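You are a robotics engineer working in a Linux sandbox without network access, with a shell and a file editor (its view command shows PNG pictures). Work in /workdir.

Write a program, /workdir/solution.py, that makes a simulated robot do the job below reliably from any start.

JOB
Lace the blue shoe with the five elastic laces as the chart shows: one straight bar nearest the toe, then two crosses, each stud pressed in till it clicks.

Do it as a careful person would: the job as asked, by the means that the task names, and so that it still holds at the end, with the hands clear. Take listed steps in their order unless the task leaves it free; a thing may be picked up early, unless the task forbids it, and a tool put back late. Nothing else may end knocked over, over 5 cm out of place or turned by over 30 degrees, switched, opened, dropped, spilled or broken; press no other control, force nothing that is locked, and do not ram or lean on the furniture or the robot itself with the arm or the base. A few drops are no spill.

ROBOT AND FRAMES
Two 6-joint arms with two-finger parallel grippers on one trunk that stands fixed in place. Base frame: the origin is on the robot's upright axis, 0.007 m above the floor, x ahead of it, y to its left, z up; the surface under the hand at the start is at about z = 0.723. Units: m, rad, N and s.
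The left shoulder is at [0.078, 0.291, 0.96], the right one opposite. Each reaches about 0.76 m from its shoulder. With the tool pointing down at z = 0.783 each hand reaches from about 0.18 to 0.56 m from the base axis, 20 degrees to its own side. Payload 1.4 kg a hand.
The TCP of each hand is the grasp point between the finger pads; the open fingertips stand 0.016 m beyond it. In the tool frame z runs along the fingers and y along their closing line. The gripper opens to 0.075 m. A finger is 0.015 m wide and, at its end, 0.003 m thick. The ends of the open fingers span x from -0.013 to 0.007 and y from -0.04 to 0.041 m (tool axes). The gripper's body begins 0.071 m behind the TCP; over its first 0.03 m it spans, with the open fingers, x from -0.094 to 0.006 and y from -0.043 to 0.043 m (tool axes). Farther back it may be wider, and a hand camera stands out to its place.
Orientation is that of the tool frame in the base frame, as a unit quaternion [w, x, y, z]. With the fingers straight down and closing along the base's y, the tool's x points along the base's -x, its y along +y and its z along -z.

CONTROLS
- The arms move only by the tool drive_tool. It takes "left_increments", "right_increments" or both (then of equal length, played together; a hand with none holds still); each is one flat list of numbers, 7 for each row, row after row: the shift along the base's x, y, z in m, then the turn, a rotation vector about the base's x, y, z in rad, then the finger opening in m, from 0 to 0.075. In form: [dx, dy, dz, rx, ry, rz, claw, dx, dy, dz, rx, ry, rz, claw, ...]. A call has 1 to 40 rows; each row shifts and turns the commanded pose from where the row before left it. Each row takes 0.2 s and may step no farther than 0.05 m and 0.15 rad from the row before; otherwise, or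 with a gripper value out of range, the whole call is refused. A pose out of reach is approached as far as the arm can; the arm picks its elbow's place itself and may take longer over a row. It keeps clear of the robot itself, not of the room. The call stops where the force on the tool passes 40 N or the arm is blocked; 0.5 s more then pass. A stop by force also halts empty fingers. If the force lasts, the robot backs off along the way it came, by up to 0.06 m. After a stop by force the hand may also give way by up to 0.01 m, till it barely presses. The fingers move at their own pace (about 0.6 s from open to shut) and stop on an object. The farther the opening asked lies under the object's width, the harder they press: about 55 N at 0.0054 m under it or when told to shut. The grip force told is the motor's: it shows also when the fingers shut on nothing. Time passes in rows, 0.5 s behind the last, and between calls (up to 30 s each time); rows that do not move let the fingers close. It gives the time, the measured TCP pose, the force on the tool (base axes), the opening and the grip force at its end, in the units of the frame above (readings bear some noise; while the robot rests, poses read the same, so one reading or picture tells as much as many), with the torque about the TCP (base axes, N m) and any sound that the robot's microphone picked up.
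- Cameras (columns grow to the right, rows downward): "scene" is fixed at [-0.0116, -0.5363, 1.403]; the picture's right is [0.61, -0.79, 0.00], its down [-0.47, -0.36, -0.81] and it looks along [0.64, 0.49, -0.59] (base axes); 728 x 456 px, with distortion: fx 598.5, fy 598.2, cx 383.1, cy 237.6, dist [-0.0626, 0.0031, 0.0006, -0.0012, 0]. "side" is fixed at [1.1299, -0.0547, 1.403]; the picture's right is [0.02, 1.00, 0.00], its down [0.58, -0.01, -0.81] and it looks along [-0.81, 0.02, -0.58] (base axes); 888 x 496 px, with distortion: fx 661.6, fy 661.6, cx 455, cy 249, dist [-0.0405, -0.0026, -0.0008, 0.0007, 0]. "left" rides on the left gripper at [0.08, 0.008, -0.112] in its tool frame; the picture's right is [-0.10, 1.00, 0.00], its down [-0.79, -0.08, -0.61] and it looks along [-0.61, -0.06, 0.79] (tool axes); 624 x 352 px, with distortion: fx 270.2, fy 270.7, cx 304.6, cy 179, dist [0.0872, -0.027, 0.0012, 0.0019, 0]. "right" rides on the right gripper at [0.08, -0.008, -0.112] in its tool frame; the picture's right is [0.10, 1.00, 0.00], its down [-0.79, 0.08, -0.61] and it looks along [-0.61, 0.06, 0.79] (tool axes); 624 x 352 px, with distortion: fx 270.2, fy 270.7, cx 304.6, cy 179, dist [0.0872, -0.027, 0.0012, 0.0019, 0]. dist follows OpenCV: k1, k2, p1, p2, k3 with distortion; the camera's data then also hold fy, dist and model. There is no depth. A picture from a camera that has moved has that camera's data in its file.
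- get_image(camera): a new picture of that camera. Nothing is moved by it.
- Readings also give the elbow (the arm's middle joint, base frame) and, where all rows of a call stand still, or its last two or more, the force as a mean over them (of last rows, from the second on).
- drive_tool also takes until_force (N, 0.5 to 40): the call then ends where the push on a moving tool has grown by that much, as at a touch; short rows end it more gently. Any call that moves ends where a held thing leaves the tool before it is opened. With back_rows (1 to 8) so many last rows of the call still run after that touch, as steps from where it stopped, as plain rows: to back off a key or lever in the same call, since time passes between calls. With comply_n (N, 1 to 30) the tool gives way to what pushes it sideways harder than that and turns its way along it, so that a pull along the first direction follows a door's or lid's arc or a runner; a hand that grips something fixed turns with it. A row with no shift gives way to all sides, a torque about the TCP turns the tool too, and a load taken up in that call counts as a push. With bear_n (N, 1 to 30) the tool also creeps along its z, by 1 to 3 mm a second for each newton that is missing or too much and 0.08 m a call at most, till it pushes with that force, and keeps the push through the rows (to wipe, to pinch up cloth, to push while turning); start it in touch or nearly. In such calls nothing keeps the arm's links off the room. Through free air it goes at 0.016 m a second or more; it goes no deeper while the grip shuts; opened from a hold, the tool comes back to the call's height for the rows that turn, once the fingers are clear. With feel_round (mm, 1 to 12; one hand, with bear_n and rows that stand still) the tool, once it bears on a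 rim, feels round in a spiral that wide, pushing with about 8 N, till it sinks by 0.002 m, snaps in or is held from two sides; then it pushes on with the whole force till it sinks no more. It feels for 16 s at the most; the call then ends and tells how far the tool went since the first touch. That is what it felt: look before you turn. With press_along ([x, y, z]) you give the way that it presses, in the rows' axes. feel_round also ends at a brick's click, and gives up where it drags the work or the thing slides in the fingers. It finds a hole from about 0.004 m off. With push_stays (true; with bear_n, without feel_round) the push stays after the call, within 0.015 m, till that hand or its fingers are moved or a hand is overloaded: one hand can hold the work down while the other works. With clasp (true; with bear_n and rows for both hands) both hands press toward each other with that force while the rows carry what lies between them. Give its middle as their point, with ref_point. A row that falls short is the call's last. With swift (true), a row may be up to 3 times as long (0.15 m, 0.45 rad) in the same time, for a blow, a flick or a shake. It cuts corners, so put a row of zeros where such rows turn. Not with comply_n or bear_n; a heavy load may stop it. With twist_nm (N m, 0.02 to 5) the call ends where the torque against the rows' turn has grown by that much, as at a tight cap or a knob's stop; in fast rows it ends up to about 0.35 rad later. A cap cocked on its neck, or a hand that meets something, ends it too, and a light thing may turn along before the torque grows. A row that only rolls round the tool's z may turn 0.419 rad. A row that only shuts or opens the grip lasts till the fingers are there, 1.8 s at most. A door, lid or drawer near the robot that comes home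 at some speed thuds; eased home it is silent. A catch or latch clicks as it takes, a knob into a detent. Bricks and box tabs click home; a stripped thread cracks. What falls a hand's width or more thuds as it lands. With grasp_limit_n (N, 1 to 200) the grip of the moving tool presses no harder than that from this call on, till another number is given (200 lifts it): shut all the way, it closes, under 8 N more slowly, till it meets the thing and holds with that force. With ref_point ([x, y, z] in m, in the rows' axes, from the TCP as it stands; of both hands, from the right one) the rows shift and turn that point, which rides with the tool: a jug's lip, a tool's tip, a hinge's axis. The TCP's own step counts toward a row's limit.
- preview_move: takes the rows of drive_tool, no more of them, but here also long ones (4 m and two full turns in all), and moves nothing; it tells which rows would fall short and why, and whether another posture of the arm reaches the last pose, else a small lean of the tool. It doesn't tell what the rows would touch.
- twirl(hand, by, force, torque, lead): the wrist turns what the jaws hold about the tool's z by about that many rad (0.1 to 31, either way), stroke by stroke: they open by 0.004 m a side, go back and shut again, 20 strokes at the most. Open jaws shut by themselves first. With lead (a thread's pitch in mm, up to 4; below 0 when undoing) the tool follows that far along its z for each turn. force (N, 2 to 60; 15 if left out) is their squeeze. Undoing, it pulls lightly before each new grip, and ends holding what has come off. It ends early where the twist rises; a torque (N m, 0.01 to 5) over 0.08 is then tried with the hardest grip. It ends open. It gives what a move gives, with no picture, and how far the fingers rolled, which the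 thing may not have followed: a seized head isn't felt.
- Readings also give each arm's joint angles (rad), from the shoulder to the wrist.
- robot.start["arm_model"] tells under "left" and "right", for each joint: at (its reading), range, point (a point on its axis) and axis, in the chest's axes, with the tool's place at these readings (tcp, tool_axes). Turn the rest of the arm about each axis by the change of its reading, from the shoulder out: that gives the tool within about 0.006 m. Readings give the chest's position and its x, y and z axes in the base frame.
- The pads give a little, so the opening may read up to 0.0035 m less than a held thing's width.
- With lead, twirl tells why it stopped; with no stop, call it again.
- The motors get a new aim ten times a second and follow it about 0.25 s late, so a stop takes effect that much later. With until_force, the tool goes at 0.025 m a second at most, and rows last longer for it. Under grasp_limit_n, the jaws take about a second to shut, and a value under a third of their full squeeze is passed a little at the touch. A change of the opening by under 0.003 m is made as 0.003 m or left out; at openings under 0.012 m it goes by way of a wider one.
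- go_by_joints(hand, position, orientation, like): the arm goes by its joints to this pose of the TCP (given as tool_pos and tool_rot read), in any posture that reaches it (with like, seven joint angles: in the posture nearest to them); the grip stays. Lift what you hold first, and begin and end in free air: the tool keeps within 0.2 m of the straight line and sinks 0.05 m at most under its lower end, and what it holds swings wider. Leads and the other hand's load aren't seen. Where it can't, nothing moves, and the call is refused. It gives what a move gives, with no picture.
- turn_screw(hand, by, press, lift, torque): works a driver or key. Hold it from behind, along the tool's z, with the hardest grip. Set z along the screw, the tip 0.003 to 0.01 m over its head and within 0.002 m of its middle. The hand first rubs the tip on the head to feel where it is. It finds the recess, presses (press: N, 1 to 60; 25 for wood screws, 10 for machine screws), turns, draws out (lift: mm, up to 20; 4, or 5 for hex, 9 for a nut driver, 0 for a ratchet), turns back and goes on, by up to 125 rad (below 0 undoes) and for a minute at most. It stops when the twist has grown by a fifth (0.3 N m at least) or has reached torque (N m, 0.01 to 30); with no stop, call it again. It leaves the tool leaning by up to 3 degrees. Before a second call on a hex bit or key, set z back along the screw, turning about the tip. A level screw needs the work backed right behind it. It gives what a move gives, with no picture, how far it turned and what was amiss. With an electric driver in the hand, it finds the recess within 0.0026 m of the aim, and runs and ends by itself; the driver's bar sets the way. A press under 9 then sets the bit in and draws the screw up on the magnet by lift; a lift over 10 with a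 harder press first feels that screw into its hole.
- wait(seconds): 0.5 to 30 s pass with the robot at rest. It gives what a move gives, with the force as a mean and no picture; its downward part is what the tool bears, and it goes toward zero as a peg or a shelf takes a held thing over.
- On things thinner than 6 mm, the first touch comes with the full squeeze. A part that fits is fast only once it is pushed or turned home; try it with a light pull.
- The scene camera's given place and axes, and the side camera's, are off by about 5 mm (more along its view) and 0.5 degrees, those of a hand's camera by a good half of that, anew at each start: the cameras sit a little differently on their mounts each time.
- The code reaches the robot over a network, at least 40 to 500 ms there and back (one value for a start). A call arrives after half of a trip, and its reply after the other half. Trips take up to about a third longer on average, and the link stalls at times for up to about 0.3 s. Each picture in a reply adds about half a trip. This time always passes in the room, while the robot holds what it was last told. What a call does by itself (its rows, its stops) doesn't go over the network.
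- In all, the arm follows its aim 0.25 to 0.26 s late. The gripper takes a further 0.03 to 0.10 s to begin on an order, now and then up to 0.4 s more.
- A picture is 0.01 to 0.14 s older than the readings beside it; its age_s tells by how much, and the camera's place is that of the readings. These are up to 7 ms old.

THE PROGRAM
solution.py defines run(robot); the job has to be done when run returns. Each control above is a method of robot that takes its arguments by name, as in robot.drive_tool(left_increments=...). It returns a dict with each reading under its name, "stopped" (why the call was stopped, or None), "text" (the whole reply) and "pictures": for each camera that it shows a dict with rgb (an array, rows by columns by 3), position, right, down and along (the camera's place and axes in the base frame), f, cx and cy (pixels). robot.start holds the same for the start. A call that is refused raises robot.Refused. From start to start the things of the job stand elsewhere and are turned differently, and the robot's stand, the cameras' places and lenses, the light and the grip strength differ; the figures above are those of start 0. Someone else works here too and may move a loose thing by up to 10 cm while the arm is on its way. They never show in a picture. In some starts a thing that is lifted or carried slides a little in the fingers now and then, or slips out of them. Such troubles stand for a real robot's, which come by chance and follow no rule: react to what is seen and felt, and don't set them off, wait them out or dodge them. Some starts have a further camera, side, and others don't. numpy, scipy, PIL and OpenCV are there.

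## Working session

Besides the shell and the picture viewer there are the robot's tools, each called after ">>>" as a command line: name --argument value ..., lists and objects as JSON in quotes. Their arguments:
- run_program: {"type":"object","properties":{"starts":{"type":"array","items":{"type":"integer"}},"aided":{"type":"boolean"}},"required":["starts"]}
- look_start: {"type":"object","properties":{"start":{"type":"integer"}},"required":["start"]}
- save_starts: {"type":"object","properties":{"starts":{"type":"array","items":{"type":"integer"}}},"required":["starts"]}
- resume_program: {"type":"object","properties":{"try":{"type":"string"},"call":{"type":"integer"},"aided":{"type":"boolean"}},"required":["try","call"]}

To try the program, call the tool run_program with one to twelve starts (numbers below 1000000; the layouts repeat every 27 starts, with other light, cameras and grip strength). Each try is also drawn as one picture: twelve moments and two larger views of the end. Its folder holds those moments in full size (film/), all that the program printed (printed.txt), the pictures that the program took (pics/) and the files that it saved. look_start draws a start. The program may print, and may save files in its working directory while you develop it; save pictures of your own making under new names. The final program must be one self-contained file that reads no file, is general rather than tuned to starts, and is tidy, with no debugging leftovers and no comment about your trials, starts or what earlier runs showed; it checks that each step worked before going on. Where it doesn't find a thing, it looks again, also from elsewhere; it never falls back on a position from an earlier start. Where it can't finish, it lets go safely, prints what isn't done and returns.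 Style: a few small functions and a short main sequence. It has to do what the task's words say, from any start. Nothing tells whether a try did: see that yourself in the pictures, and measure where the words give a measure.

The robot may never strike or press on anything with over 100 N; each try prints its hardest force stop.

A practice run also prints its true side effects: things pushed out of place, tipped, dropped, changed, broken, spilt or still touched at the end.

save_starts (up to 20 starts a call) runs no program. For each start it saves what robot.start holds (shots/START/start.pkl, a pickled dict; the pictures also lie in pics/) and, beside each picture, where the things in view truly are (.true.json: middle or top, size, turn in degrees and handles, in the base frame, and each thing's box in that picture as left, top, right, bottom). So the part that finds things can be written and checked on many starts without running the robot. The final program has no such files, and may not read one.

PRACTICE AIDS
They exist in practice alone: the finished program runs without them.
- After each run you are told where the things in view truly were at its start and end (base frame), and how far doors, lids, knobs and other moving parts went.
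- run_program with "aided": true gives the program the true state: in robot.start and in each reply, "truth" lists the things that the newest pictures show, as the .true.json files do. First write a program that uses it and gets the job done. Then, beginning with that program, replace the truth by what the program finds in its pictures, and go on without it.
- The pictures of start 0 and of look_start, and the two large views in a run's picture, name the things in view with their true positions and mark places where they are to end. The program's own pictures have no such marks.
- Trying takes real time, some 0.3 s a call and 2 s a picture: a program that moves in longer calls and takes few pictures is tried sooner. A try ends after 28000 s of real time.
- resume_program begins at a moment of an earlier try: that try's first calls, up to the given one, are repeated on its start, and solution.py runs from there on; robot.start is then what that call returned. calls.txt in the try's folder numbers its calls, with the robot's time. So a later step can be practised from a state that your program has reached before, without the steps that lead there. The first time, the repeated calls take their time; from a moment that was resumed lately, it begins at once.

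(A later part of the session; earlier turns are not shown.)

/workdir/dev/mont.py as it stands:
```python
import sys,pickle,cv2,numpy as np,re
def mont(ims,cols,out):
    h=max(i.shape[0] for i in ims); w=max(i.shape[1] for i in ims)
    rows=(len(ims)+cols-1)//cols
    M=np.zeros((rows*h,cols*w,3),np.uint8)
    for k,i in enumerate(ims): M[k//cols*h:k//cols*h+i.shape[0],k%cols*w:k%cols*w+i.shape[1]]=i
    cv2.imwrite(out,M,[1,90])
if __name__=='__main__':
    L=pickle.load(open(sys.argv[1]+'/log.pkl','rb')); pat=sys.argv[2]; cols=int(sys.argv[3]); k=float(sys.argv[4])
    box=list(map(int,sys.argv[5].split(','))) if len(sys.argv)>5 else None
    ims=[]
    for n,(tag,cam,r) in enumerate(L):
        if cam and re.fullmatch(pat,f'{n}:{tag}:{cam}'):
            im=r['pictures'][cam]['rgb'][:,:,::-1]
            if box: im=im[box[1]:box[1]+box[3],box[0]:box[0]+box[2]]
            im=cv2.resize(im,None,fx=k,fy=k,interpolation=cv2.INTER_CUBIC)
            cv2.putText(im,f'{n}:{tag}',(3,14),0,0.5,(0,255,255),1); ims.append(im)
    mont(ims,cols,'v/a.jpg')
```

View /workdir/v/a.jpg

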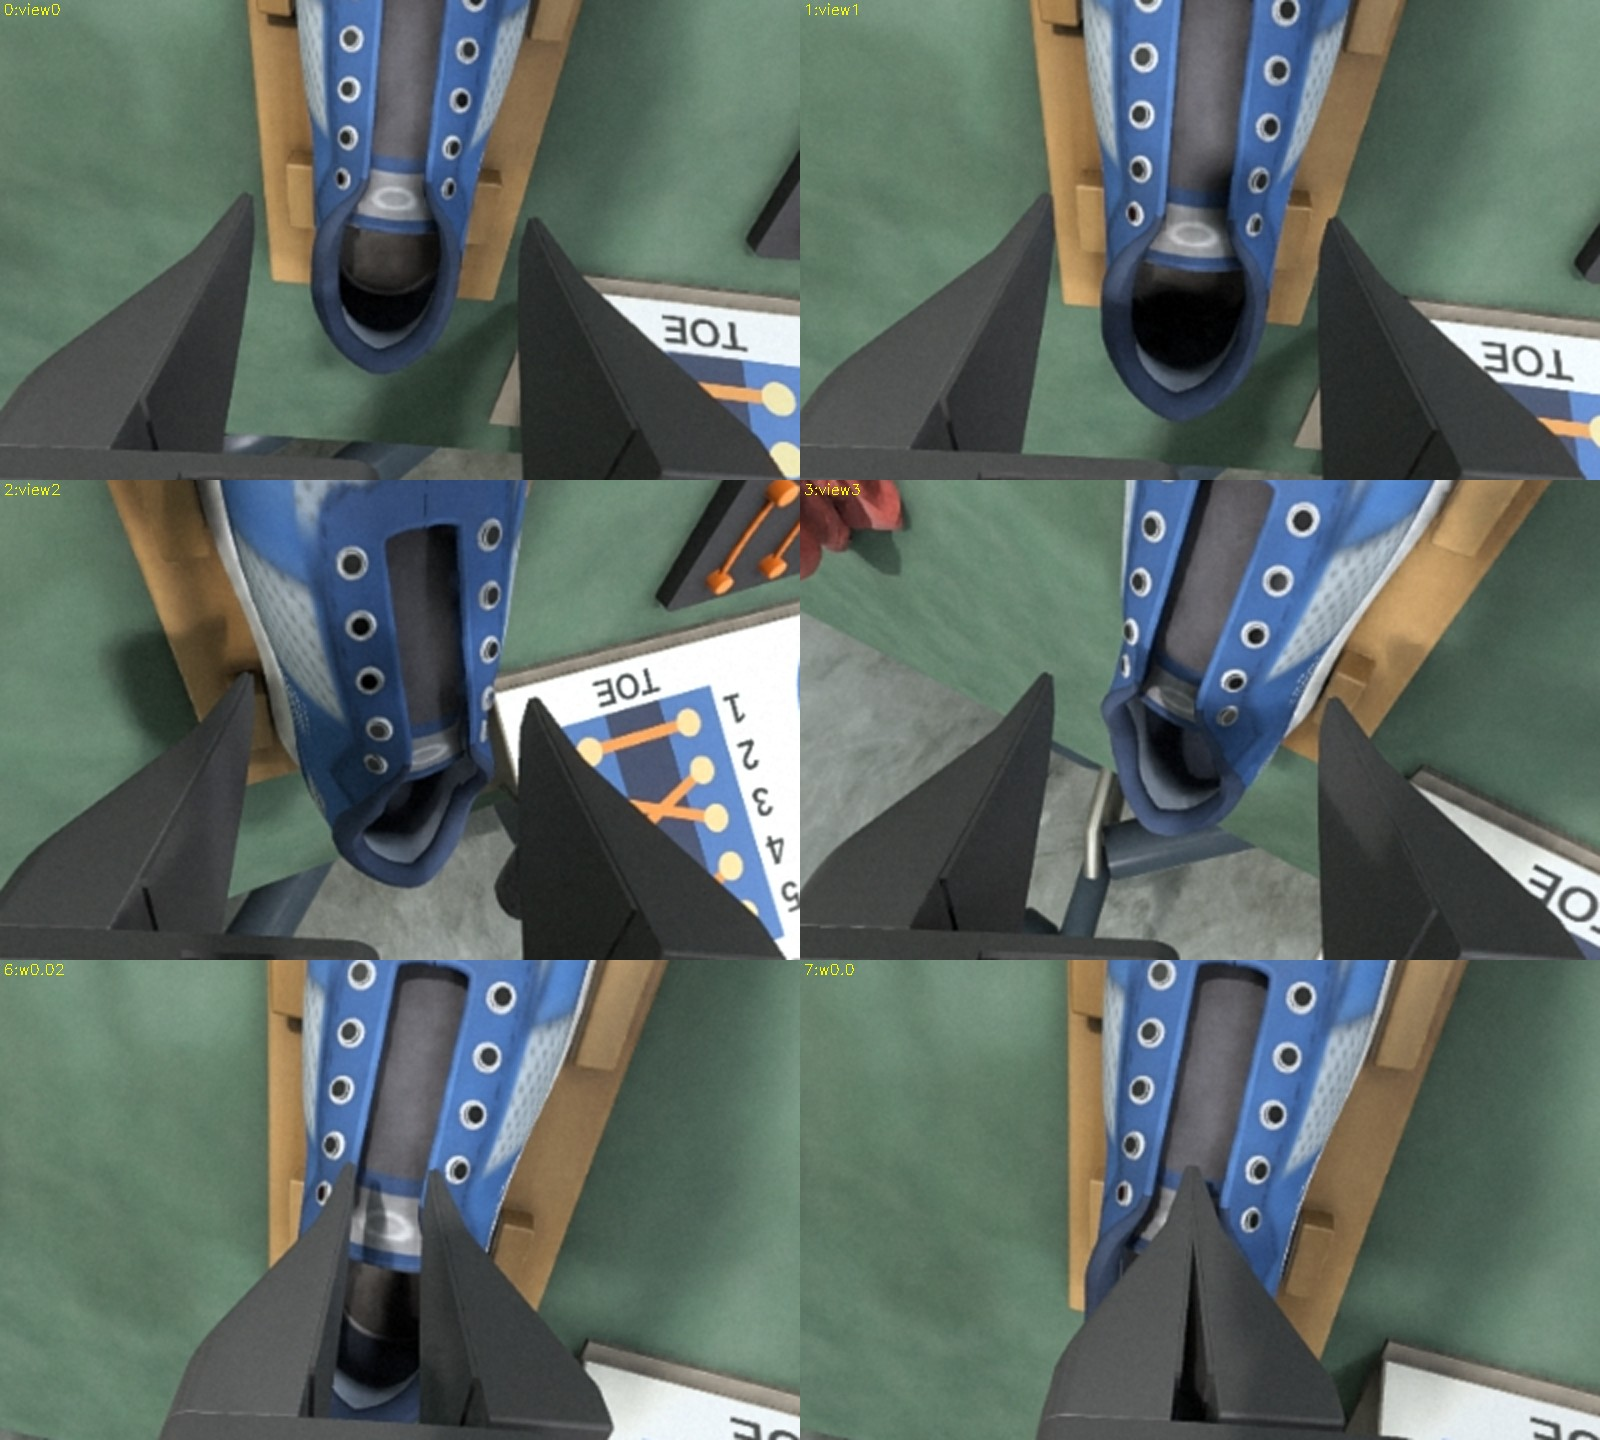

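```bash
cd /workdir; cat > dev/lib1.py <<'E'
import pickle, time
import numpy as np, cv2
from scipy.spatial.transform import Rotation as Rot
np.set_printoptions(precision=4, suppress=True, linewidth=200)
LOG=[]; MOV=[]
Z=np.array([0,0,1.])
def unit(v):
    v=np.asarray(v,float); return v/np.linalg.norm(v)
def frame(z,x):
    z=unit(z); x=unit(np.asarray(x,float)-z*np.dot(x,z)); return np.column_stack([x,np.cross(z,x),z])
def rv(v): return cv2.Rodrigues(np.asarray(v,float))[0]
def lg(R): return Rot.from_matrix(R).as_rotvec()
J6=[0,1,3,4,5,6]
class Kin:
    def __init__(s,start,side):
        m=start['arm_model'][side]; o=np.array(start['chest position'])
        s.at=np.array(m['at'])[J6]; s.lim=np.array(m['range'])[J6]
        s.pt=np.array(m['point'])[J6]+o; s.ax=np.array([unit(m['axis'][i]) for i in J6])
        s.tcp=np.array(m['tcp'])+o; s.R0=Rot.from_matrix(np.array(m['tool_axes']).T).as_matrix()
    def fk(s,q,jac=False):
        R=np.eye(3); t=np.zeros(3); A=[];P=[]
        for a,p,d in zip(s.ax,s.pt,q-s.at):
            A.append(R@a); P.append(R@p+t)
            Q=rv(a*d); t=t+R@(p-Q@p); R=R@Q
        p=R@s.tcp+t
        if jac:
            A=np.array(A); return p,R@s.R0,np.vstack([np.cross(A,p-np.array(P)).T,A.T])
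        return p,R@s.R0
    def ik(s,p,R,q):
        q=np.array(q,float)
        for _ in range(40):
            p0,R0,J=s.fk(q,True); e=np.r_[p-p0,0.2*lg(R@R0.T)]; J[3:]*=0.2
            if np.linalg.norm(e)<1e-6: break
            d=np.linalg.solve(J.T@J+1e-5*np.eye(6),J.T@e)
            q=np.clip(q+d*min(1,0.5/abs(d).max()),*s.lim.T)
        return q,np.linalg.norm(e)
class Arm:
    def __init__(s,robot,side):
        s.k=Kin(robot.start,side)
        s.robot,s.side=robot,side; s.take(robot.start); s.cp,s.cR=s.p.copy(),s.R.copy(); s.claw=0.075 if s.w>0.07 else (0.0 if s.r[side+'_gripper_force']>5 else s.w)
        s.cq=s.q.copy()
    def take(s,r):
        s.r=r; s.p=np.array(r[s.side+'_tool_pos']); s.R=Rot.from_quat(r[s.side+'_tool_rot'],scalar_first=True).as_matrix()
        s.f=np.array(r[s.side+'_force']); s.w=r[s.side+'_grip_width']; s.q=np.array(r[s.side+'_joint angles'])[J6]
        s.tau=s.k.fk(s.q,True)[2].T@np.r_[s.f,r[s.side+'_ft_torque']]
    def rep(s,tag):
        r=s.r; s.cq=s.k.ik(s.cp,s.cR,s.q)[0]
        extra=[l for l in r['text'].split('\n') if not l.startswith(('left_','right_','chest','time')) and 'joints allow' not in l]
        print(tag,'t',r['time'],'mm',((s.p-s.cp)*1e3).round(1),'dq',((s.cq-s.q)*1e3).round(0),'tau',s.tau.round(2),'F',s.f,'w',s.w,r[s.side+'_gripper_force'],r['stopped'] or '',extra or '')
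        MOV.append(dict(tag=tag,t=r['time'],q=s.q,cq=s.cq,p=s.p,R=s.R,cp=s.cp,cR=s.cR,tau=s.tau,f=s.f,side=s.side))
    def path(s,poses,tag='',**kw):
        rows=[]
        for p,R in poses:
            rows.append([*(p-s.cp),*lg(R@s.cR.T),s.claw]); s.cp,s.cR=p.copy(),R.copy()
        for i in range(0,len(rows),40):
            r=s.robot.drive_tool(**{s.side+'_increments':[float(x) for x in np.ravel(rows[i:i+40])]},**kw)
        s.take(r); s.rep(tag); return r
    def go(s,p=None,R=None,claw=None,step=0.03,turn=0.12,hold=0,tag='',**kw):
        p=s.cp if p is None else np.asarray(p,float); R=s.cR if R is None else R
        if claw is not None: s.claw=claw
        d=p-s.cp; w=lg(R@s.cR.T)
        n=int(max(1,np.ceil(np.linalg.norm(d)/step),np.ceil(np.linalg.norm(w)/turn)))
        return s.path([(s.cp+d*i/n,rv(w*i/n)@s.cR) for i in list(range(1,n+1))+[n]*hold],tag,**kw)
    def wait(s,t):
        s.take(s.robot.wait(seconds=t)); s.rep('wait')
def shot(robot,cam,tag):
    r=robot.get_image(camera=cam); r['mov']=len(MOV)-1; LOG.append((tag,cam,r)); return r
def save():
    pickle.dump(LOG,open('log.pkl','wb')); pickle.dump(MOV,open('mov.pkl','wb'))
def run(robot):
    try: main(robot)
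    finally: save()
E
cat > dev/e2.py <<'E'
def main(robot):
    a=Arm(robot,'right')
    T=robot.start['truth']
    tg=[t for t in T if 'tongue' in t['name']][0]
    piv=np.array(tg['pivot']); h=np.array(tg['centre'])-piv; h[2]=0; h=unit(h); l=np.array([-h[1],h[0],0])
    c=piv+h*0.035+Z*0.03
    a.go(c+Z*0.1-h*0.03,frame(-Z+0.3*h,-h),tag='go')
    for i in range(3): a.wait(1)
    for i in range(5): a.go(tag='still')
    a.go(hold=15,tag='still15')
    a.go(a.cp-Z*0.03,tag='down')
    for i in range(3): a.wait(1)
    for i in range(5): a.go(tag='still')
    a.go(hold=15,tag='still15')
    a.go(a.cp+Z*0.04,tag='up',step=0.002)
    q0=a.cq.copy()
    for x in list(range(1,9))+list(range(7,-9,-1))+list(range(-7,1)):
        a.path([a.k.fk(q0+x*0.005*np.array([1,1,-1,1,1,1]))],tag=f'ramp{x}')
    for A in (0.03,-0.03,0.05,-0.05):
        a.path([a.k.fk(q0+A*(1-i/16)*(-1)**(i//2)*np.array([1,1,-1,1,1,1])) for i in range(17)],tag=f'dither{A}',swift=True)
    for k,(fw,sd,dist) in enumerate([(0,0,0.07),(0.4,0.5,0.06),(0,0.9,0.06),(0.4,0,0.06),(0.4,-0.5,0.06),(0,-0.9,0.06),(-0.2,0,0.06)]):
        R=frame(-Z+fw*h+sd*l,-h)
        p=c-R@[-0.61,0.06,0.79]*dist
        if a.k.ik(p,R,a.q)[1]>1e-4: print('skip'); continue
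        a.go(p,R,tag='view',hold=2)
        shot(robot,'right',f'view{k}')
E
cat dev/lib1.py dev/e2.py > solution.py
```

```text
(no output)
```

>>> run_program --starts '[7]' --aided true

```text
start 7: the program ran to its end; ended at 93 s after 69 calls; force stops 0; side effects: none; picture: runs/005_start7/film.png
truly, at the start (base frame, m): orange elastic lace middle [0.585, -0.032, 0.756]; lace stud middle [0.554, -0.028, 0.756], turned -98.0 degrees; lace stud middle [0.616, -0.037, 0.756], turned 82.0 degrees; orange elastic lace middle [0.579, -0.074, 0.756]; lace stud middle [0.548, -0.069, 0.756], turned -98.0 degrees; lace stud middle [0.61, -0.078, 0.756], turned 82.0 degrees; orange elastic lace middle [0.573, -0.115, 0.756]; lace stud middle [0.542, -0.111, 0.756], turned -98.0 degrees; lace stud middle [0.604, -0.12, 0.756], turned 82.0 degrees; orange elastic lace middle [0.567, -0.157, 0.756]; lace stud middle [0.536, -0.152, 0.756], turned -98.0 degrees; lace stud middle [0.598, -0.161, 0.756], turned 82.0 degrees; orange elastic lace middle [0.561, -0.199, 0.756]; lace stud middle [0.53, -0.194, 0.756], turned -98.0 degrees; lace stud middle [0.592, -0.203, 0.756], turned 82.0 degrees; blue shoe tongue middle [0.456, -0.444, 0.84], turned to -6.5 degrees (shut -43.0, open 0.0)
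truly, at the end (base frame, m): orange elastic lace middle [0.585, -0.032, 0.756]; lace stud middle [0.554, -0.028, 0.756], turned -98.0 degrees; lace stud middle [0.616, -0.037, 0.756], turned 82.0 degrees; orange elastic lace middle [0.579, -0.074, 0.756]; lace stud middle [0.548, -0.069, 0.756], turned -98.0 degrees; lace stud middle [0.61, -0.078, 0.756], turned 82.0 degrees; orange elastic lace middle [0.573, -0.115, 0.756]; lace stud middle [0.542, -0.111, 0.756], turned -98.0 degrees; lace stud middle [0.604, -0.12, 0.756], turned 82.0 degrees; orange elastic lace middle [0.567, -0.157, 0.756]; lace stud middle [0.536, -0.152, 0.756], turned -98.0 degrees; lace stud middle [0.598, -0.161, 0.756], turned 82.0 degrees; orange elastic lace middle [0.561, -0.199, 0.756]; lace stud middle [0.53, -0.194, 0.756], turned -98.0 degrees; lace stud middle [0.592, -0.203, 0.756], turned 82.0 degrees; blue shoe tongue middle [0.456, -0.444, 0.84], turned to -6.5 degrees (shut -43.0, open 0.0)
truly, parts that move: blue shoe tongue turns from -43 (shut) to 0 (open) degrees: -6.5 at the start, -6.5 to -6.5 on the way, -6.5 at the end
tau [-0.35 -0.6  -2.04 -1.49  0.11  0.02] F [ 5.4 -3.   1.8] w 0.075 0.1  
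ramp-6 t 57.8 mm [ 0.2 -1.7 -4.9] dq [  1. -19.   7.  -4.  -6.   0.] tau [-0.14 -0.28 -1.8  -1.48  0.04 -0.06] F [ 5.6 -2.7  0.9] w 0.075 0.0  
ramp-5 t 58.7 mm [-0.2 -2.4 -4.4] dq [  4. -14.   3.  -0.  -3.   5.] tau [-0.58 -0.14 -0.71 -0.6   0.24 -0.12] F [ 1.5 -2.4  0.3] w 0.075 0.0  
ramp-4 t 59.6 mm [-0.4 -2.6 -3.7] dq [ 7. -9. -2.  5.  2. 10.] tau [-0.43 -0.33 -0.74 -0.48  0.14 -0.1 ] F [ 1.2 -1.9  0.9] w 0.075 0.0  
ramp-3 t 60.4 mm [-0.4 -2.6 -3.2] dq [ 9. -6. -7. 10.  7. 15.] tau [-0.03  0.55  0.35 -0.07  0.04 -0.07] F [ 0.2 -0.3 -1.7] w 0.075 0.0  
ramp-2 t 61.3 mm [-0.1 -1.3 -2.8] dq [  5.  -1. -12.  15.  12.  13.] tau [-0.27  0.6   0.77  0.27  0.09 -0.13] F [-1.5 -0.5 -1.9] w 0.075 0.1  
ramp-1 t 62.2 mm [-1.1 -0.4 -2.5] dq [  8.   4. -15.  13.  17.  13.] tau [-0.17  1.03  1.81  0.97  0.07 -0.08] F [-3.9  0.8 -3.1] w 0.075 0.1  
ramp0 t 63.0 mm [-0.9  0.6 -1.9] dq [  5.   9. -20.  16.  15.  11.] tau [-0.38  0.92  1.96  1.21  0.13 -0.07] F [-5.   0.6 -2.7] w 0.075 0.0  
dither0.03 t 67.1 mm [-0.6  0.9 -1.9] dq [-2. -5. -1. -2.  1.  0.] tau [-0.04  0.1  -0.06 -0.13 -0.01 -0.  ] F [ 0.5 -0.3 -0.3] w 0.075 0.0  
dither-0.03 t 71.2 mm [-1.1  1.  -1. ] dq [-2. -1. -3. -3. -2. -1.] tau [ 0.17  0.95  1.19  0.48 -0.06  0.05] F [-1.4  1.1 -2.7] w 0.075 0.1  
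dither0.05 t 75.2 mm [-2.3  1.5 -2.7] dq [ -2.  -1. -10.  -2.  -1.   2.] tau [ 0.08  0.64  1.04  0.56 -0.06  0.04] F [-1.9  1.  -1.8] w 0.075 0.0  
dither-0.05 t 79.4 mm [-1.1  0.9 -2.5] dq [-2. -5. -3. -3. -1. -1.] tau [ 0.04  0.31  0.06 -0.18 -0.04  0.03] F [ 0.7 -0.1 -1. ] w 0.075 0.0  
view t 81.1 mm [-1.7  1.1  1.4] dq [  5.  18. -19.  11.  14.  -1.] tau [-0.27  0.89  2.03  1.32 -0.01  0.03] F [-5.8  1.6 -1.8] w 0.075 0.1  
view t 83.4 mm [-2.5 -1.1 -6.6] dq [ -4. -22.   8.  -8. -26. -13.] tau [-0.6  -0.39 -2.05 -1.48  0.24 -0.05] F [ 5.3 -4.1 -0.5] w 0.075 0.0  
skip
view t 85.7 mm [-0.2  1.4 -4.2] dq [  3. -25.  18. -18.  19.  15.] tau [-0.29 -1.06 -2.59 -1.53  0.1  -0.17] F [ 5.5 -3.4  1.8] w 0.075 0.0  
view t 87.8 mm [3.5 2.  7.1] dq [  4.  16.  14. -16.  27.  10.] tau [-0.04 -0.96 -1.12 -0.3   0.13 -0.13] F [ 1.2 -0.7  3. ] w 0.075 0.0  
view t 89.9 mm [-2.5  1.8  0.4] dq [  3.  20. -21.  14.  25.  14.] tau [-1.12  0.55  2.01  1.39 -0.07 -0.1 ] F [-7.  -1.2 -0.1] w 0.075 0.0  
view t 92.7 mm [-1.5 -1.1  5.2] dq [ -2.  21. -12.   4. -17. -12.] tau [-0.26  0.97  2.51  2.04  0.04  0.13] F [-9.4  3.2 -1.5] w 0.075 0.1
```

```bash
cd /workdir; sed 's/ F \[.*\] w/ w/; s/  */ /g' runs/005_start7/printed.txt | cut -c1-200
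```

```text
go t 2.7 mm [-10.1 2.6 -1.4] dq [ -4. 12. -19. -21. -20. -19.] tau [ 0.06 1.11 2.43 1.58 -0.04 0.16] w 0.075 0.0 
wait t 4.4 mm [-8.4 2.4 -0.8] dq [ -2. 12. -17. -16. -13. -10.] tau [-0.03 0.96 2.59 1.84 0.09 0.12] w 0.075 0.1 
wait t 6.1 mm [-8.4 2.4 -0.8] dq [ -2. 12. -17. -16. -13. -10.] tau [ 0.26 0.89 2.41 1.73 -0.06 0.12] w 0.075 0.0 
wait t 7.7 mm [-8.4 2.4 -0.8] dq [ -2. 12. -17. -16. -13. -10.] tau [ 0.23 0.6 2.29 1.83 -0.08 0.14] w 0.075 0.0 
still t 8.6 mm [-8.4 2.4 -0.8] dq [ -2. 12. -17. -16. -13. -10.] tau [-0.14 1.1 2.69 1.85 0.13 0.11] w 0.075 0.2 
still t 9.5 mm [-8.4 2.4 -0.8] dq [ -2. 12. -17. -16. -13. -10.] tau [ 0.47 0.69 2.21 1.68 -0.21 0.21] w 0.075 0.1 
still t 10.4 mm [-8.4 2.4 -0.8] dq [ -2. 12. -17. -16. -13. -10.] tau [-0.03 1.09 2.66 1.82 0.05 0.11] w 0.075 0.1 
still t 11.2 mm [-8.4 2.4 -0.8] dq [ -2. 12. -17. -16. -13. -10.] tau [-0.09 1.13 2.58 1.69 0.08 0.1 ] w 0.075 0.0 
still t 12.1 mm [-8.4 2.4 -0.8] dq [ -2. 12. -17. -16. -13. -10.] tau [ 0.12 1.31 2.58 1.61 -0.03 0.15] w 0.075 0.1 
still15 t 16.0 mm [-8.4 2.4 -0.8] dq [ -2. 12. -17. -16. -13. -10.] tau [ 0.3 1.09 2.62 1.81 -0.09 0.15] w 0.075 0.0 
down t 17.1 mm [-3.1 0. 8. ] dq [ -2. 12. 16. -33. -13. -8.] tau [-0.01 -0.65 -0.58 -0.04 0.08 0.08] w 0.075 0.0 
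wait t 18.7 mm [ 0.6 -1.6 8.5] dq [ -2. 12. 16. -18. -13. -8.] tau [-0.2 -0.76 -0.57 -0. 0.13 0.04] w 0.075 0.1 
wait t 20.4 mm [ 0.6 -1.6 8.5] dq [ -2. 12. 16. -18. -13. -8.] tau [-0.02 -0.77 -0.68 -0.07 0.07 0.05] w 0.075 0.0 
wait t 22.0 mm [ 0.6 -1.6 8.5] dq [ -2. 12. 16. -18. -13. -8.] tau [-0.07 -0.93 -0.8 -0.09 0.06 0.06] w 0.075 0.0 
still t 22.9 mm [ 0.6 -1.6 8.5] dq [ -2. 12. 16. -18. -13. -8.] tau [ 0.41 -0.88 -0.76 -0.08 -0.14 0.12] w 0.075 0.1 
still t 23.8 mm [ 0.6 -1.6 8.5] dq [ -2. 12. 16. -18. -13. -8.] tau [ 0.02 -0.83 -0.77 -0.13 0.02 0.1 ] w 0.075 0.0 
still t 24.6 mm [ 0.6 -1.6 8.5] dq [ -2. 12. 16. -18. -13. -8.] tau [ 0.31 -0.8 -0.78 -0.13 -0.06 0.08] w 0.075 0.1 
still t 25.5 mm [ 0.6 -1.6 8.5] dq [ -2. 12. 16. -18. -13. -8.] tau [ 0.15 -0.69 -0.82 -0.25 0.02 0.09] w 0.075 0.1 
still t 26.4 mm [ 0.6 -1.6 8.5] dq [ -2. 12. 16. -18. -13. -8.] tau [ 0.27 -0.78 -0.5 0.11 -0.09 0.11] w 0.075 0.0 
still15 t 30.2 mm [ 0.6 -1.6 8.5] dq [ -2. 12. 16. -18. -13. -8.] tau [ 0.05 -0.88 -0.8 -0.1 0.03 0.09] w 0.075 0.0 
up t 35.1 mm [-2.7 -0.1 -7. ] dq [ -2. -8. -16. 9. -13. -7.] tau [-0.24 0.86 1.7 0.97 0.1 0.09] w 0.075 0.0 
ramp1 t 36.0 mm [-2.9 -0.1 -5.6] dq [ 1. -3. -18. 9. -8. -3.] tau [ 0.21 0.91 1.61 0.84 -0.05 0.07] w 0.075 0.2 
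ramp2 t 36.8 mm [-3.2 -0.8 -5.1] dq [ 4. 2. -23. 14. -3. 2.] tau [-0.05 1.16 1.82 0.9 0.03 0.06] w 0.075 0.0 
ramp3 t 37.7 mm [-2.5 -2.4 -1.5] dq [ 8. 7. -16. 10. 0. 7.] tau [-0.23 1.02 2.13 1.29 0.13 -0.05] w 0.075 0.2 
ramp4 t 38.6 mm [-2.9 -1.9 -1.3] dq [ 9. 12. -21. 13. 5. 12.] tau [-0.33 0.73 1.73 1.13 0.18 -0.05] w 0.075 0.0 
ramp5 t 39.5 mm [-1.7 -0.7 1. ] dq [ 5. 15. -17. 11. 9. 17.] tau [-0.52 1.05 2.63 1.76 0.19 -0.08] w 0.075 0.1 
ramp6 t 40.3 mm [-1.9 -0.9 1.6] dq [ 9. 20. -22. 16. 14. 15.] tau [ 0.14 0.35 1.57 1.23 -0.09 0. ] w 0.075 0.1 
ramp7 t 41.2 mm [-2.2 0.7 1.5] dq [ 7. 20. -22. 14. 17. 13.] tau [-0.21 0.85 2.38 1.63 0.06 -0.05] w 0.075 0.0 
ramp8 t 42.1 mm [-1.8 0.9 1. ] dq [ 6. 21. -25. 17. 18. 12.] tau [-0.34 0.94 2.49 1.69 0.12 -0.07] w 0.075 0.1 
ramp7 t 42.9 mm [-1.6 1.7 1.2] dq [ 1. 14. -17. 7. 12. 7.] tau [ 0.13 0.93 2.75 1.96 -0.09 0.02] w 0.075 0.1 
ramp6 t 43.8 mm [-1.4 2.6 0.6] dq [ -4. 9. -12. 2. 7. 2.] tau [ 0.16 0.31 1.01 0.75 -0.1 -0.01] w 0.075 0.2 
ramp5 t 44.7 mm [-1.5 2.6 0.2] dq [-3. 6. -7. -1. 3. -3.] tau [ 0.11 0.22 1.09 0.89 -0.1 0.08] w 0.075 0.0 
ramp4 t 45.6 mm [-1. 3.7 -0.3] dq [-8. 1. -3. -6. -2. -8.] tau [ 0.18 0.15 0.13 0.06 -0.11 0.08] w 0.075 0.0 
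ramp3 t 46.5 mm [-1. 4.2 -0.8] dq [-12. -4. 2. -11. -7. -13.] tau [ 0.12 0.36 0.33 0.1 -0.09 0.08] w 0.075 0.1 
ramp2 t 47.3 mm [-0.7 2.3 -1.2] dq [-10. -9. 7. -11. -10. -11.] tau [ 0.19 -0.4 -1.37 -1.01 -0.06 0.07] w 0.075 0.0 
ramp1 t 48.2 mm [-0.5 2.2 -1.8] dq [-11. -14. 12. -16. -15. -10.] tau [ 0.34 -0.1 -0.62 -0.46 -0.13 0.11] w 0.075 0.0 
ramp0 t 49.1 mm [ 0.2 0.3 -2. ] dq [ -7. -17. 15. -16. -18. -10.] tau [ 0.22 -0.62 -1.71 -1.17 -0.08 0.08] w 0.075 0.0 
ramp-1 t 49.9 mm [-0.4 0.4 -4.3] dq [ -7. -22. 13. -14. -18. -8.] tau [ 0.38 -0.77 -1.94 -1.31 -0.14 0.08] w 0.075 0.0 
ramp-2 t 50.8 mm [-0.2 -0.1 -5.7] dq [ -5. -25. 13. -13. -14. -8.] tau [ 0.04 -0.59 -2.34 -1.8 0.03 0.05] w 0.075 0.1 
ramp-3 t 51.7 mm [ 0.4 0.2 -5.6] dq [ -7. -29. 18. -17. -16. -10.] tau [ 0.26 -0.7 -2.31 -1.7 -0.09 0.03] w 0.075 0.1 
ramp-4 t 52.5 mm [ 0.1 0.4 -5.4] dq [-10. -30. 19. -18. -21. -11.] tau [ 0.27 -0.75 -2.27 -1.59 -0.09 0.06] w 0.075 0.1 
ramp-5 t 53.5 mm [-0.3 0.4 -5.2] dq [ -6. -28. 17. -18. -15. -13.] tau [ 0.13 -0.26 -1.89 -1.56 -0.03 0.04] w 0.075 0.0 
ramp-6 t 54.4 mm [ 0.1 -0.1 -5.8] dq [ -6. -33. 22. -23. -17. -14.] tau [ 0.15 -0.67 -2.26 -1.62 -0.03 0.01] w 0.075 0.1 
ramp-7 t 55.2 mm [ 0.2 0. -5.8] dq [ -9. -30. 17. -16. -22. -16.] tau [ 0.22 -0.57 -2.18 -1.61 -0.03 0.02] w 0.075 0.0 
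ramp-8 t 56.1 mm [ 0.2 -0.3 -5.8] dq [ -6. -29. 17. -15. -15. -8.] tau [-0.01 -0.67 -2.57 -1.94 0.05 0.01] w 0.075 0.0 
ramp-7 t 57.0 mm [ 0.1 -1.2 -5.3] dq [ -2. -24. 12. -9. -11. -3.] tau [-0.35 -0.6 -2.04 -1.49 0.11 0.02] w 0.075 0.1 
ramp-6 t 57.8 mm [ 0.2 -1.7 -4.9] dq [ 1. -19. 7. -4. -6. 0.] tau [-0.14 -0.28 -1.8 -1.48 0.04 -0.06] w 0.075 0.0 
ramp-5 t 58.7 mm [-0.2 -2.4 -4.4] dq [ 4. -14. 3. -0. -3. 5.] tau [-0.58 -0.14 -0.71 -0.6 0.24 -0.12] w 0.075 0.0 
ramp-4 t 59.6 mm [-0.4 -2.6 -3.7] dq [ 7. -9. -2. 5. 2. 10.] tau [-0.43 -0.33 -0.74 -0.48 0.14 -0.1 ] w 0.075 0.0 
ramp-3 t 60.4 mm [-0.4 -2.6 -3.2] dq [ 9. -6. -7. 10. 7. 15.] tau [-0.03 0.55 0.35 -0.07 0.04 -0.07] w 0.075 0.0 
ramp-2 t 61.3 mm [-0.1 -1.3 -2.8] dq [ 5. -1. -12. 15. 12. 13.] tau [-0.27 0.6 0.77 0.27 0.09 -0.13] w 0.075 0.1 
ramp-1 t 62.2 mm [-1.1 -0.4 -2.5] dq [ 8. 4. -15. 13. 17. 13.] tau [-0.17 1.03 1.81 0.97 0.07 -0.08] w 0.075 0.1 
ramp0 t 63.0 mm [-0.9 0.6 -1.9] dq [ 5. 9. -20. 16. 15. 11.] tau [-0.38 0.92 1.96 1.21 0.13 -0.07] w 0.075 0.0 
dither0.03 t 67.1 mm [-0.6 0.9 -1.9] dq [-2. -5. -1. -2. 1. 0.] tau [-0.04 0.1 -0.06 -0.13 -0.01 -0. ] w 0.075 0.0 
dither-0.03 t 71.2 mm [-1.1 1. -1. ] dq [-2. -1. -3. -3. -2. -1.] tau [ 0.17 0.95 1.19 0.48 -0.06 0.05] w 0.075 0.1 
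dither0.05 t 75.2 mm [-2.3 1.5 -2.7] dq [ -2. -1. -10. -2. -1. 2.] tau [ 0.08 0.64 1.04 0.56 -0.06 0.04] w 0.075 0.0 
dither-0.05 t 79.4 mm [-1.1 0.9 -2.5] dq [-2. -5. -3. -3. -1. -1.] tau [ 0.04 0.31 0.06 -0.18 -0.04 0.03] w 0.075 0.0 
view t 81.1 mm [-1.7 1.1 1.4] dq [ 5. 18. -19. 11. 14. -1.] tau [-0.27 0.89 2.03 1.32 -0.01 0.03] w 0.075 0.1 
view t 83.4 mm [-2.5 -1.1 -6.6] dq [ -4. -22. 8. -8. -26. -13.] tau [-0.6 -0.39 -2.05 -1.48 0.24 -0.05] w 0.075 0.0 
skip
view t 85.7 mm [-0.2 1.4 -4.2] dq [ 3. -25. 18. -18. 19. 15.] tau [-0.29 -1.06 -2.59 -1.53 0.1 -0.17] w 0.075 0.0 
view t 87.8 mm [3.5 2. 7.1] dq [ 4. 16. 14. -16. 27. 10.] tau [-0.04 -0.96 -1.12 -0.3 0.13 -0.13] w 0.075 0.0 
view t 89.9 mm [-2.5 1.8 0.4] dq [ 3. 20. -21. 14. 25. 14.] tau [-1.12 0.55 2.01 1.39 -0.07 -0.1 ] w 0.075 0.0 
view t 92.7 mm [-1.5 -1.1 5.2] dq [ -2. 21. -12. 4. -17. -12.] tau [-0.26 0.97 2.51 2.04 0.04 0.13] w 0.075 0.1 
```

```bash
cd /workdir; cat > dev/ba0.py <<'E'
import sys; sys.path.insert(0,'dev')
from lib1 import *
from mont import mont
import json,glob
from scipy.optimize import least_squares
from scipy.ndimage import map_coordinates
def camof(p): return np.array(p['position']),Rot.from_matrix(np.column_stack([p['right'],p['down'],p['along']])).as_matrix()
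def proj(p,c,R,X):
    Y=(X-c)@R; x=Y[...,0]/Y[...,2]; y=Y[...,1]/Y[...,2]; k1,k2,p1,p2,k3=p['dist']; r=x*x+y*y; g=1+r*(k1+r*(k2+r*k3))
    return np.stack([p['f']*(x*g+2*p1*x*y+p2*(r+2*x*x))+p['cx'],p['fy']*(y*g+p1*(r+2*y*y)+2*p2*x*y)+p['cy']],-1)
def shoe(T):
    tg=[t for t in T if 'tongue' in t['name']]
    if not tg: return None
    tg=tg[0]; a=unit(tg['axis']); l=-a; h=np.cross(l,Z); return np.array(tg['pivot']),np.column_stack([h,l,Z])
if __name__=='__main__':
    L=pickle.load(open('runs/004_start7/log.pkl','rb'))
    o,S=shoe(json.load(open('shots/7/pics/000_scene.true.json'))['things'])
    N=(np.nan,np.nan)
    obs={1:np.array([(1148,-2),(1143,57),(1141,114),(1139,168),(1135,213),(1287,9),(1277,70),(1267,127),(1259,180),(1255,224)])-[800,0],
    2:np.array([(352,563),(360,626),(369,681),(378,729),(376,763),(490,535),(490,595),(490,649),(488,697),(485,731)])-[0,480],
    3:np.array([N,(1153,526),(1141,582),(1131,632),(1125,665),N,(1302,520),(1278,581),(1255,635),(1234,681),(1227,715)])-[800,480],
    6:np.array([(361,972),(350,1033),(341,1089),(334,1144),(324,1192),(501,997),(486,1057),(473,1114),(457,1170),N])-[0,960]}
    obs={k:(v+0.5)/2-0.5+[110,40] for k,v in obs.items()}
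    def res(x):
        X=x[:30].reshape(10,3)@S.T+o; out=[]
        for i,(k,u) in enumerate(obs.items()):
            p=L[k][2]['pictures']['right']; c,R=camof(p); d=x[30+6*i:36+6*i]
            out+= [np.nan_to_num(proj(p,c+d[:3],rv(d[3:])@R,X)-u).ravel()/0.4,d[:3]/0.004,d[3:]/0.05]
        return np.concatenate(out)
    x=np.r_[np.array([[0.02*i,s*0.022,0.015+0.01*i] for s in(-1,1) for i in range(5)]).ravel(),np.zeros(24)]
    r=least_squares(res,x); print(r.cost); print(r.x[:30].reshape(10,3)); print(r.x[30:].reshape(4,6))
    np.save('dev/X0.npy',r.x[:30].reshape(10,3))
E
python3 dev/ba0.py
```

```text
Traceback (most recent call last):
  File "/workdir/dev/ba0.py", line 31, in <module>
    r=least_squares(res,x); print(r.cost); print(r.x[:30].reshape(10,3)); print(r.x[30:].reshape(4,6))
  File "/workdir/dev/ba0.py", line 28, in res
    out+= [np.nan_to_num(proj(p,c+d[:3],rv(d[3:])@R,X)-u).ravel()/0.4,d[:3]/0.004,d[3:]/0.05]
                         ~~~~~~~~~~~~~~~~~~~~~~~~~~~~~^~
ValueError: operands could not be broadcast together with shapes (10,2) (11,2) 
```

```bash
cd /workdir; sed -i 's/(1125,665),N,/(1125,665),/' dev/ba0.py; python3 dev/ba0.py;  python3 dev/mont.py runs/005_start7 '.*:view[0146]:right' 4 4 260,70,120,190
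```

```text
14.913236074328086
[[ 0.0079 -0.0179  0.0127]
 [ 0.0239 -0.0183  0.0198]
 [ 0.0395 -0.018   0.0276]
 [ 0.0553 -0.0174  0.0351]
 [ 0.0719 -0.0186  0.0372]
 [ 0.0074  0.0254  0.0144]
 [ 0.0233  0.025   0.0215]
 [ 0.039   0.0244  0.0294]
 [ 0.055   0.0234  0.0366]
 [ 0.071   0.0246  0.0391]]
[[ 0.0032  0.0029 -0.0006 -0.0288 -0.0026 -0.0124]
 [-0.0002 -0.0025 -0.0002 -0.0048  0.0213 -0.0109]
 [-0.0012  0.0014  0.005   0.0103 -0.0348 -0.0108]
 [-0.0018 -0.0019 -0.0043 -0.0009 -0.0416  0.0122]]
```

View /workdir/v/a.jpg

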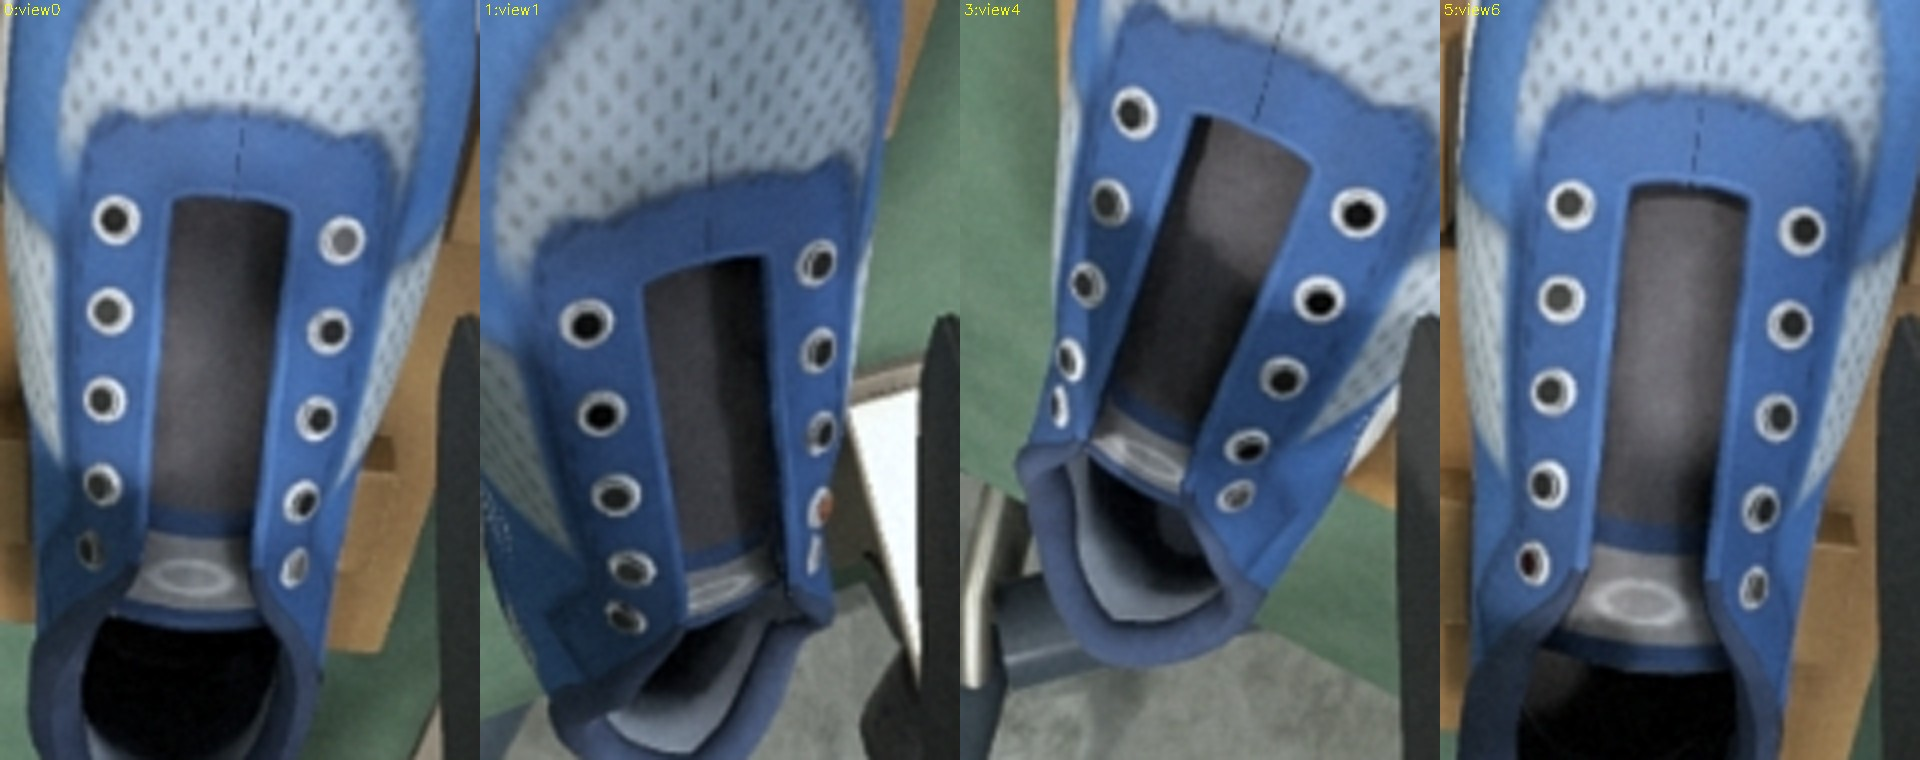

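```bash
cd /workdir; cat > dev/ba1.py <<'E'
import sys; sys.path.insert(0,'dev')
from ba0 import *
X0=np.load('dev/X0.npy')
def blobs(rgb):
    f=rgb.astype(np.float32); blue=((f[...,2]-f[...,0])/(f[...,2]+10)>0.36).astype(np.uint8)
    n,lab,st,ce=cv2.connectedComponentsWithStats(1-blue,connectivity=4)
    return np.array([ce[i] for i in range(1,n) if 15<st[i,4]<400 and max(st[i,2:4])<25])
def circ(c,n,r,k=24):
    F=frame(n,[1,0,0]); t=np.arange(k)*2*np.pi/k
    return c+r*(np.cos(t)[:,None]*F[:,0]+np.sin(t)[:,None]*F[:,1])
views=[]
for run,st in [(a,int(a.split('start')[1])) for a in sys.argv[1:]]:
    L=pickle.load(open(run+'/log.pkl','rb'))
    o,S=shoe(json.load(open(f'shots/{st}/pics/000_scene.true.json'))['things'])
    for tag,cam,r in L:
        if not tag.startswith('view'): continue
        p=r['pictures'][cam]; c,R=camof(p); c=S.T@(c-o); R=S.T@R
        B=blobs(p['rgb']); U=proj(p,c,R,X0)
        best=max(((np.exp(-np.linalg.norm(U[:,None]+b-u-B,axis=2).min(1)**2/30).sum()-np.linalg.norm(b-u)*0.01,tuple(b-u)) for b in B for u in U))
        D=np.linalg.norm(U[:,None]+best[1]-B,axis=2); ok=D.min(1)<7; u=B[D.argmin(1)]
        d=least_squares(lambda d:np.r_[(proj(p,c+d[:3],rv(d[3:])@R,X0)-u)[ok].ravel()/0.4,d[:3]/0.005,d[3:]/0.05],np.zeros(6),loss='soft_l1').x
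        views.append(dict(p=p,c=c,R=R,d=d)); print(run,tag,ok.sum(),d)
N=np.array([unit([-0.4,s*0.5,0.8]) for s in(-1,1) for i in range(5)]); N[4]=unit([0,-.75,.65]);N[9]=unit([0,.75,.65]); X=X0.copy(); rad=0.0043; off=0
for it in range(4):
    obs=[]
    for vi,v in enumerate(views):
        p=v['p']; c=v['c']+v['d'][:3]; R=rv(v['d'][3:])@v['R']; im=p['rgb'][...,0].astype(float)
        for e in range(10):
            if unit(c-X[e])@N[e]<0.55: continue
            u=proj(p,c,R,circ(X[e],N[e],rad)); t=np.roll(u,-1,0)-np.roll(u,1,0); n=np.c_[t[:,1],-t[:,0]]; n/=np.linalg.norm(n,axis=1)[:,None]
            n*=np.sign(((u-u.mean(0))*n).sum(1))[:,None]
            s=np.arange(-2,2.01,0.05); P=u[:,None]+s[None,:,None]*n[:,None]
            g=np.gradient(map_coordinates(im,[P[...,1],P[...,0]],order=3),axis=1); k=g.argmin(1); ok=(k>2)&(k<len(s)-3)&(g.min(1)<-0.8)
            obs.append((vi,e,u+s[k][:,None]*n,n,ok))
    def unpack(x):
        return x[:30].reshape(10,3),np.array([unit([a,b,1]) for a,b in x[30:50].reshape(10,2)]),x[50],x[51],x[52:].reshape(-1,6)
    def res(x):
        X,N,rad,off,D=unpack(x); C=np.array([circ(X[e],N[e],rad) for e in range(10)])
        U=[proj(v['p'],v['c']+d[:3],rv(d[3:])@v['R'],C) for v,d in zip(views,D)]
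        return np.concatenate([(((U[vi][e]-u)*n).sum(1)+off)[ok]/0.2 for vi,e,u,n,ok in obs]+[D[:,:3].ravel()/0.004,D[:,3:].ravel()/0.05])
    x=np.r_[X.ravel(),(N[:,:2]/N[:,2:]).ravel(),rad,off,np.ravel([v['d'] for v in views])]
    r=least_squares(res,x,loss='soft_l1',x_scale='jac',max_nfev=20); X,N,rad,off,D=unpack(r.x)
    for v,d in zip(views,D): v['d']=d
    print(it,np.sqrt(np.mean(r.fun**2))*0.2,rad,off)
print(X,N,D)
# symmetrise frame
l=unit((X[5:]-X[:5]).mean(0)); F=frame(l,[0,0,1]); F=np.column_stack([F[:,1],F[:,2],F[:,0]])
m=X.mean(0); Y=(X-m)@F+[m[0],0,m[2]]; M=N@F
print(np.c_[Y*1e3,M,np.degrees(np.arccos(M[:,2]))])
np.savez('dev/X1.npz',X=Y,N=M)
E
python3 dev/ba1.py runs/004_start7 runs/005_start7 | tail -52
```

```text
runs/004_start7 view2 7 [ 0.0015 -0.0041  0.0011 -0.0038  0.0297 -0.0037]
runs/004_start7 view3 8 [-0.0004  0.0016  0.0059  0.016  -0.0256 -0.013 ]
runs/004_start7 view4 10 [ 0.001   0.0001 -0.0043 -0.0049 -0.028   0.0061]
runs/005_start7 view0 10 [ 0.0027 -0.0022  0.0021 -0.012  -0.0038 -0.0077]
runs/005_start7 view1 7 [-0.     -0.0045  0.0032 -0.004   0.0274 -0.0025]
runs/005_start7 view3 10 [ 0.0001 -0.0028  0.0068  0.008  -0.0009 -0.017 ]
runs/005_start7 view4 9 [-0.0009 -0.0002  0.0086  0.0212 -0.0247 -0.0131]
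runs/005_start7 view5 7 [-0.0011 -0.0001  0.0023  0.018  -0.0417  0.0062]
runs/005_start7 view6 10 [ 0.0031 -0.0012 -0.002  -0.0157 -0.0099  0.0072]
0 0.17734670401690802 0.004544740424390554 0.06606242184467585
1 0.28529884613946493 0.004378700676275538 0.10808595357276199
2 0.20469969106155045 0.0043631556849874995 0.14380931286336074
3 0.18231603651605202 0.004377811717756118 0.11702005984132337
[[    0.0081    -0.0174     0.0115]
 [    0.0239    -0.0175     0.0191]
 [    0.0396    -0.0173     0.0269]
 [    0.0554    -0.0166     0.0346]
 [93834.2794 53234.5223 10209.1575]
 [    0.0079     0.026      0.0127]
 [    0.0237     0.0257     0.0203]
 [    0.0394     0.0252     0.0281]
 [    0.055      0.0241     0.0359]
 [    0.0725     0.0253     0.0372]] [[-0.3974 -0.1117  0.9108]
 [-0.4526 -0.1784  0.8737]
 [-0.4658 -0.2858  0.8375]
 [-0.3805 -0.4731  0.7946]
 [ 0.7918  0.6108  0.    ]
 [-0.3898  0.1218  0.9128]
 [-0.4502  0.1935  0.8717]
 [-0.4636  0.2921  0.8365]
 [-0.3458  0.4848  0.8033]
 [-0.3091  0.7027  0.6409]] [[ 0.0027 -0.0017 -0.0026 -0.0068 -0.0156 -0.0023]
 [ 0.0001  0.0007 -0.0027 -0.0115 -0.0235 -0.0046]
 [ 0.0001 -0.0015 -0.001  -0.0153  0.0158 -0.0081]
 [-0.0007  0.002   0.0051  0.0167 -0.026  -0.01  ]
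 [ 0.0008  0.0026 -0.0056 -0.0149 -0.0313  0.003 ]
 [ 0.0002 -0.0001 -0.0007 -0.0177 -0.0194 -0.0114]
 [-0.0006 -0.0016  0.0011 -0.0171  0.0184 -0.0071]
 [-0.0006 -0.0015  0.0041  0.0005 -0.0109 -0.0153]
 [-0.001   0.0009  0.0065  0.018  -0.0289 -0.0132]
 [-0.002  -0.0002  0.002   0.0224 -0.0435  0.0112]
 [ 0.0013  0.0006 -0.0041 -0.0216 -0.0211  0.0063]]
[[  9383438.9859  10836552.0359   1020927.6871         0.0989         0.3132         0.9445        19.1733]
 [  9383431.1127  10836537.6786   1020933.9331         0.0682         0.3973         0.9152        23.7697]
 [  9383423.5545  10836523.2874   1020940.4504        -0.0187         0.4648         0.8852        27.7245]
 [  9383416.3439  10836508.5898   1020946.7601        -0.2237         0.487          0.8443        32.4072]
 [  9383592.459  -97528633.0489   1020943.0843         0.1405        -0.9857        -0.0933        95.3521]
 [  9383476.8206  10836530.7568   1020926.8883         0.2983         0.1917         0.935         20.7661]
 [  9383468.7626  10836516.5255   1020933.1109         0.3905         0.2127         0.8957        26.3998]
 [  9383460.5874  10836502.5122   1020939.7068         0.4828         0.1791         0.8572        30.996 ]
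 [  9383451.953   10836488.7868   1020946.1559         0.5924        -0.0144         0.8055        36.3371]
 [  9383444.3323  10836472.8759   1020946.0532         0.7637        -0.138          0.6307        50.8983]]
```

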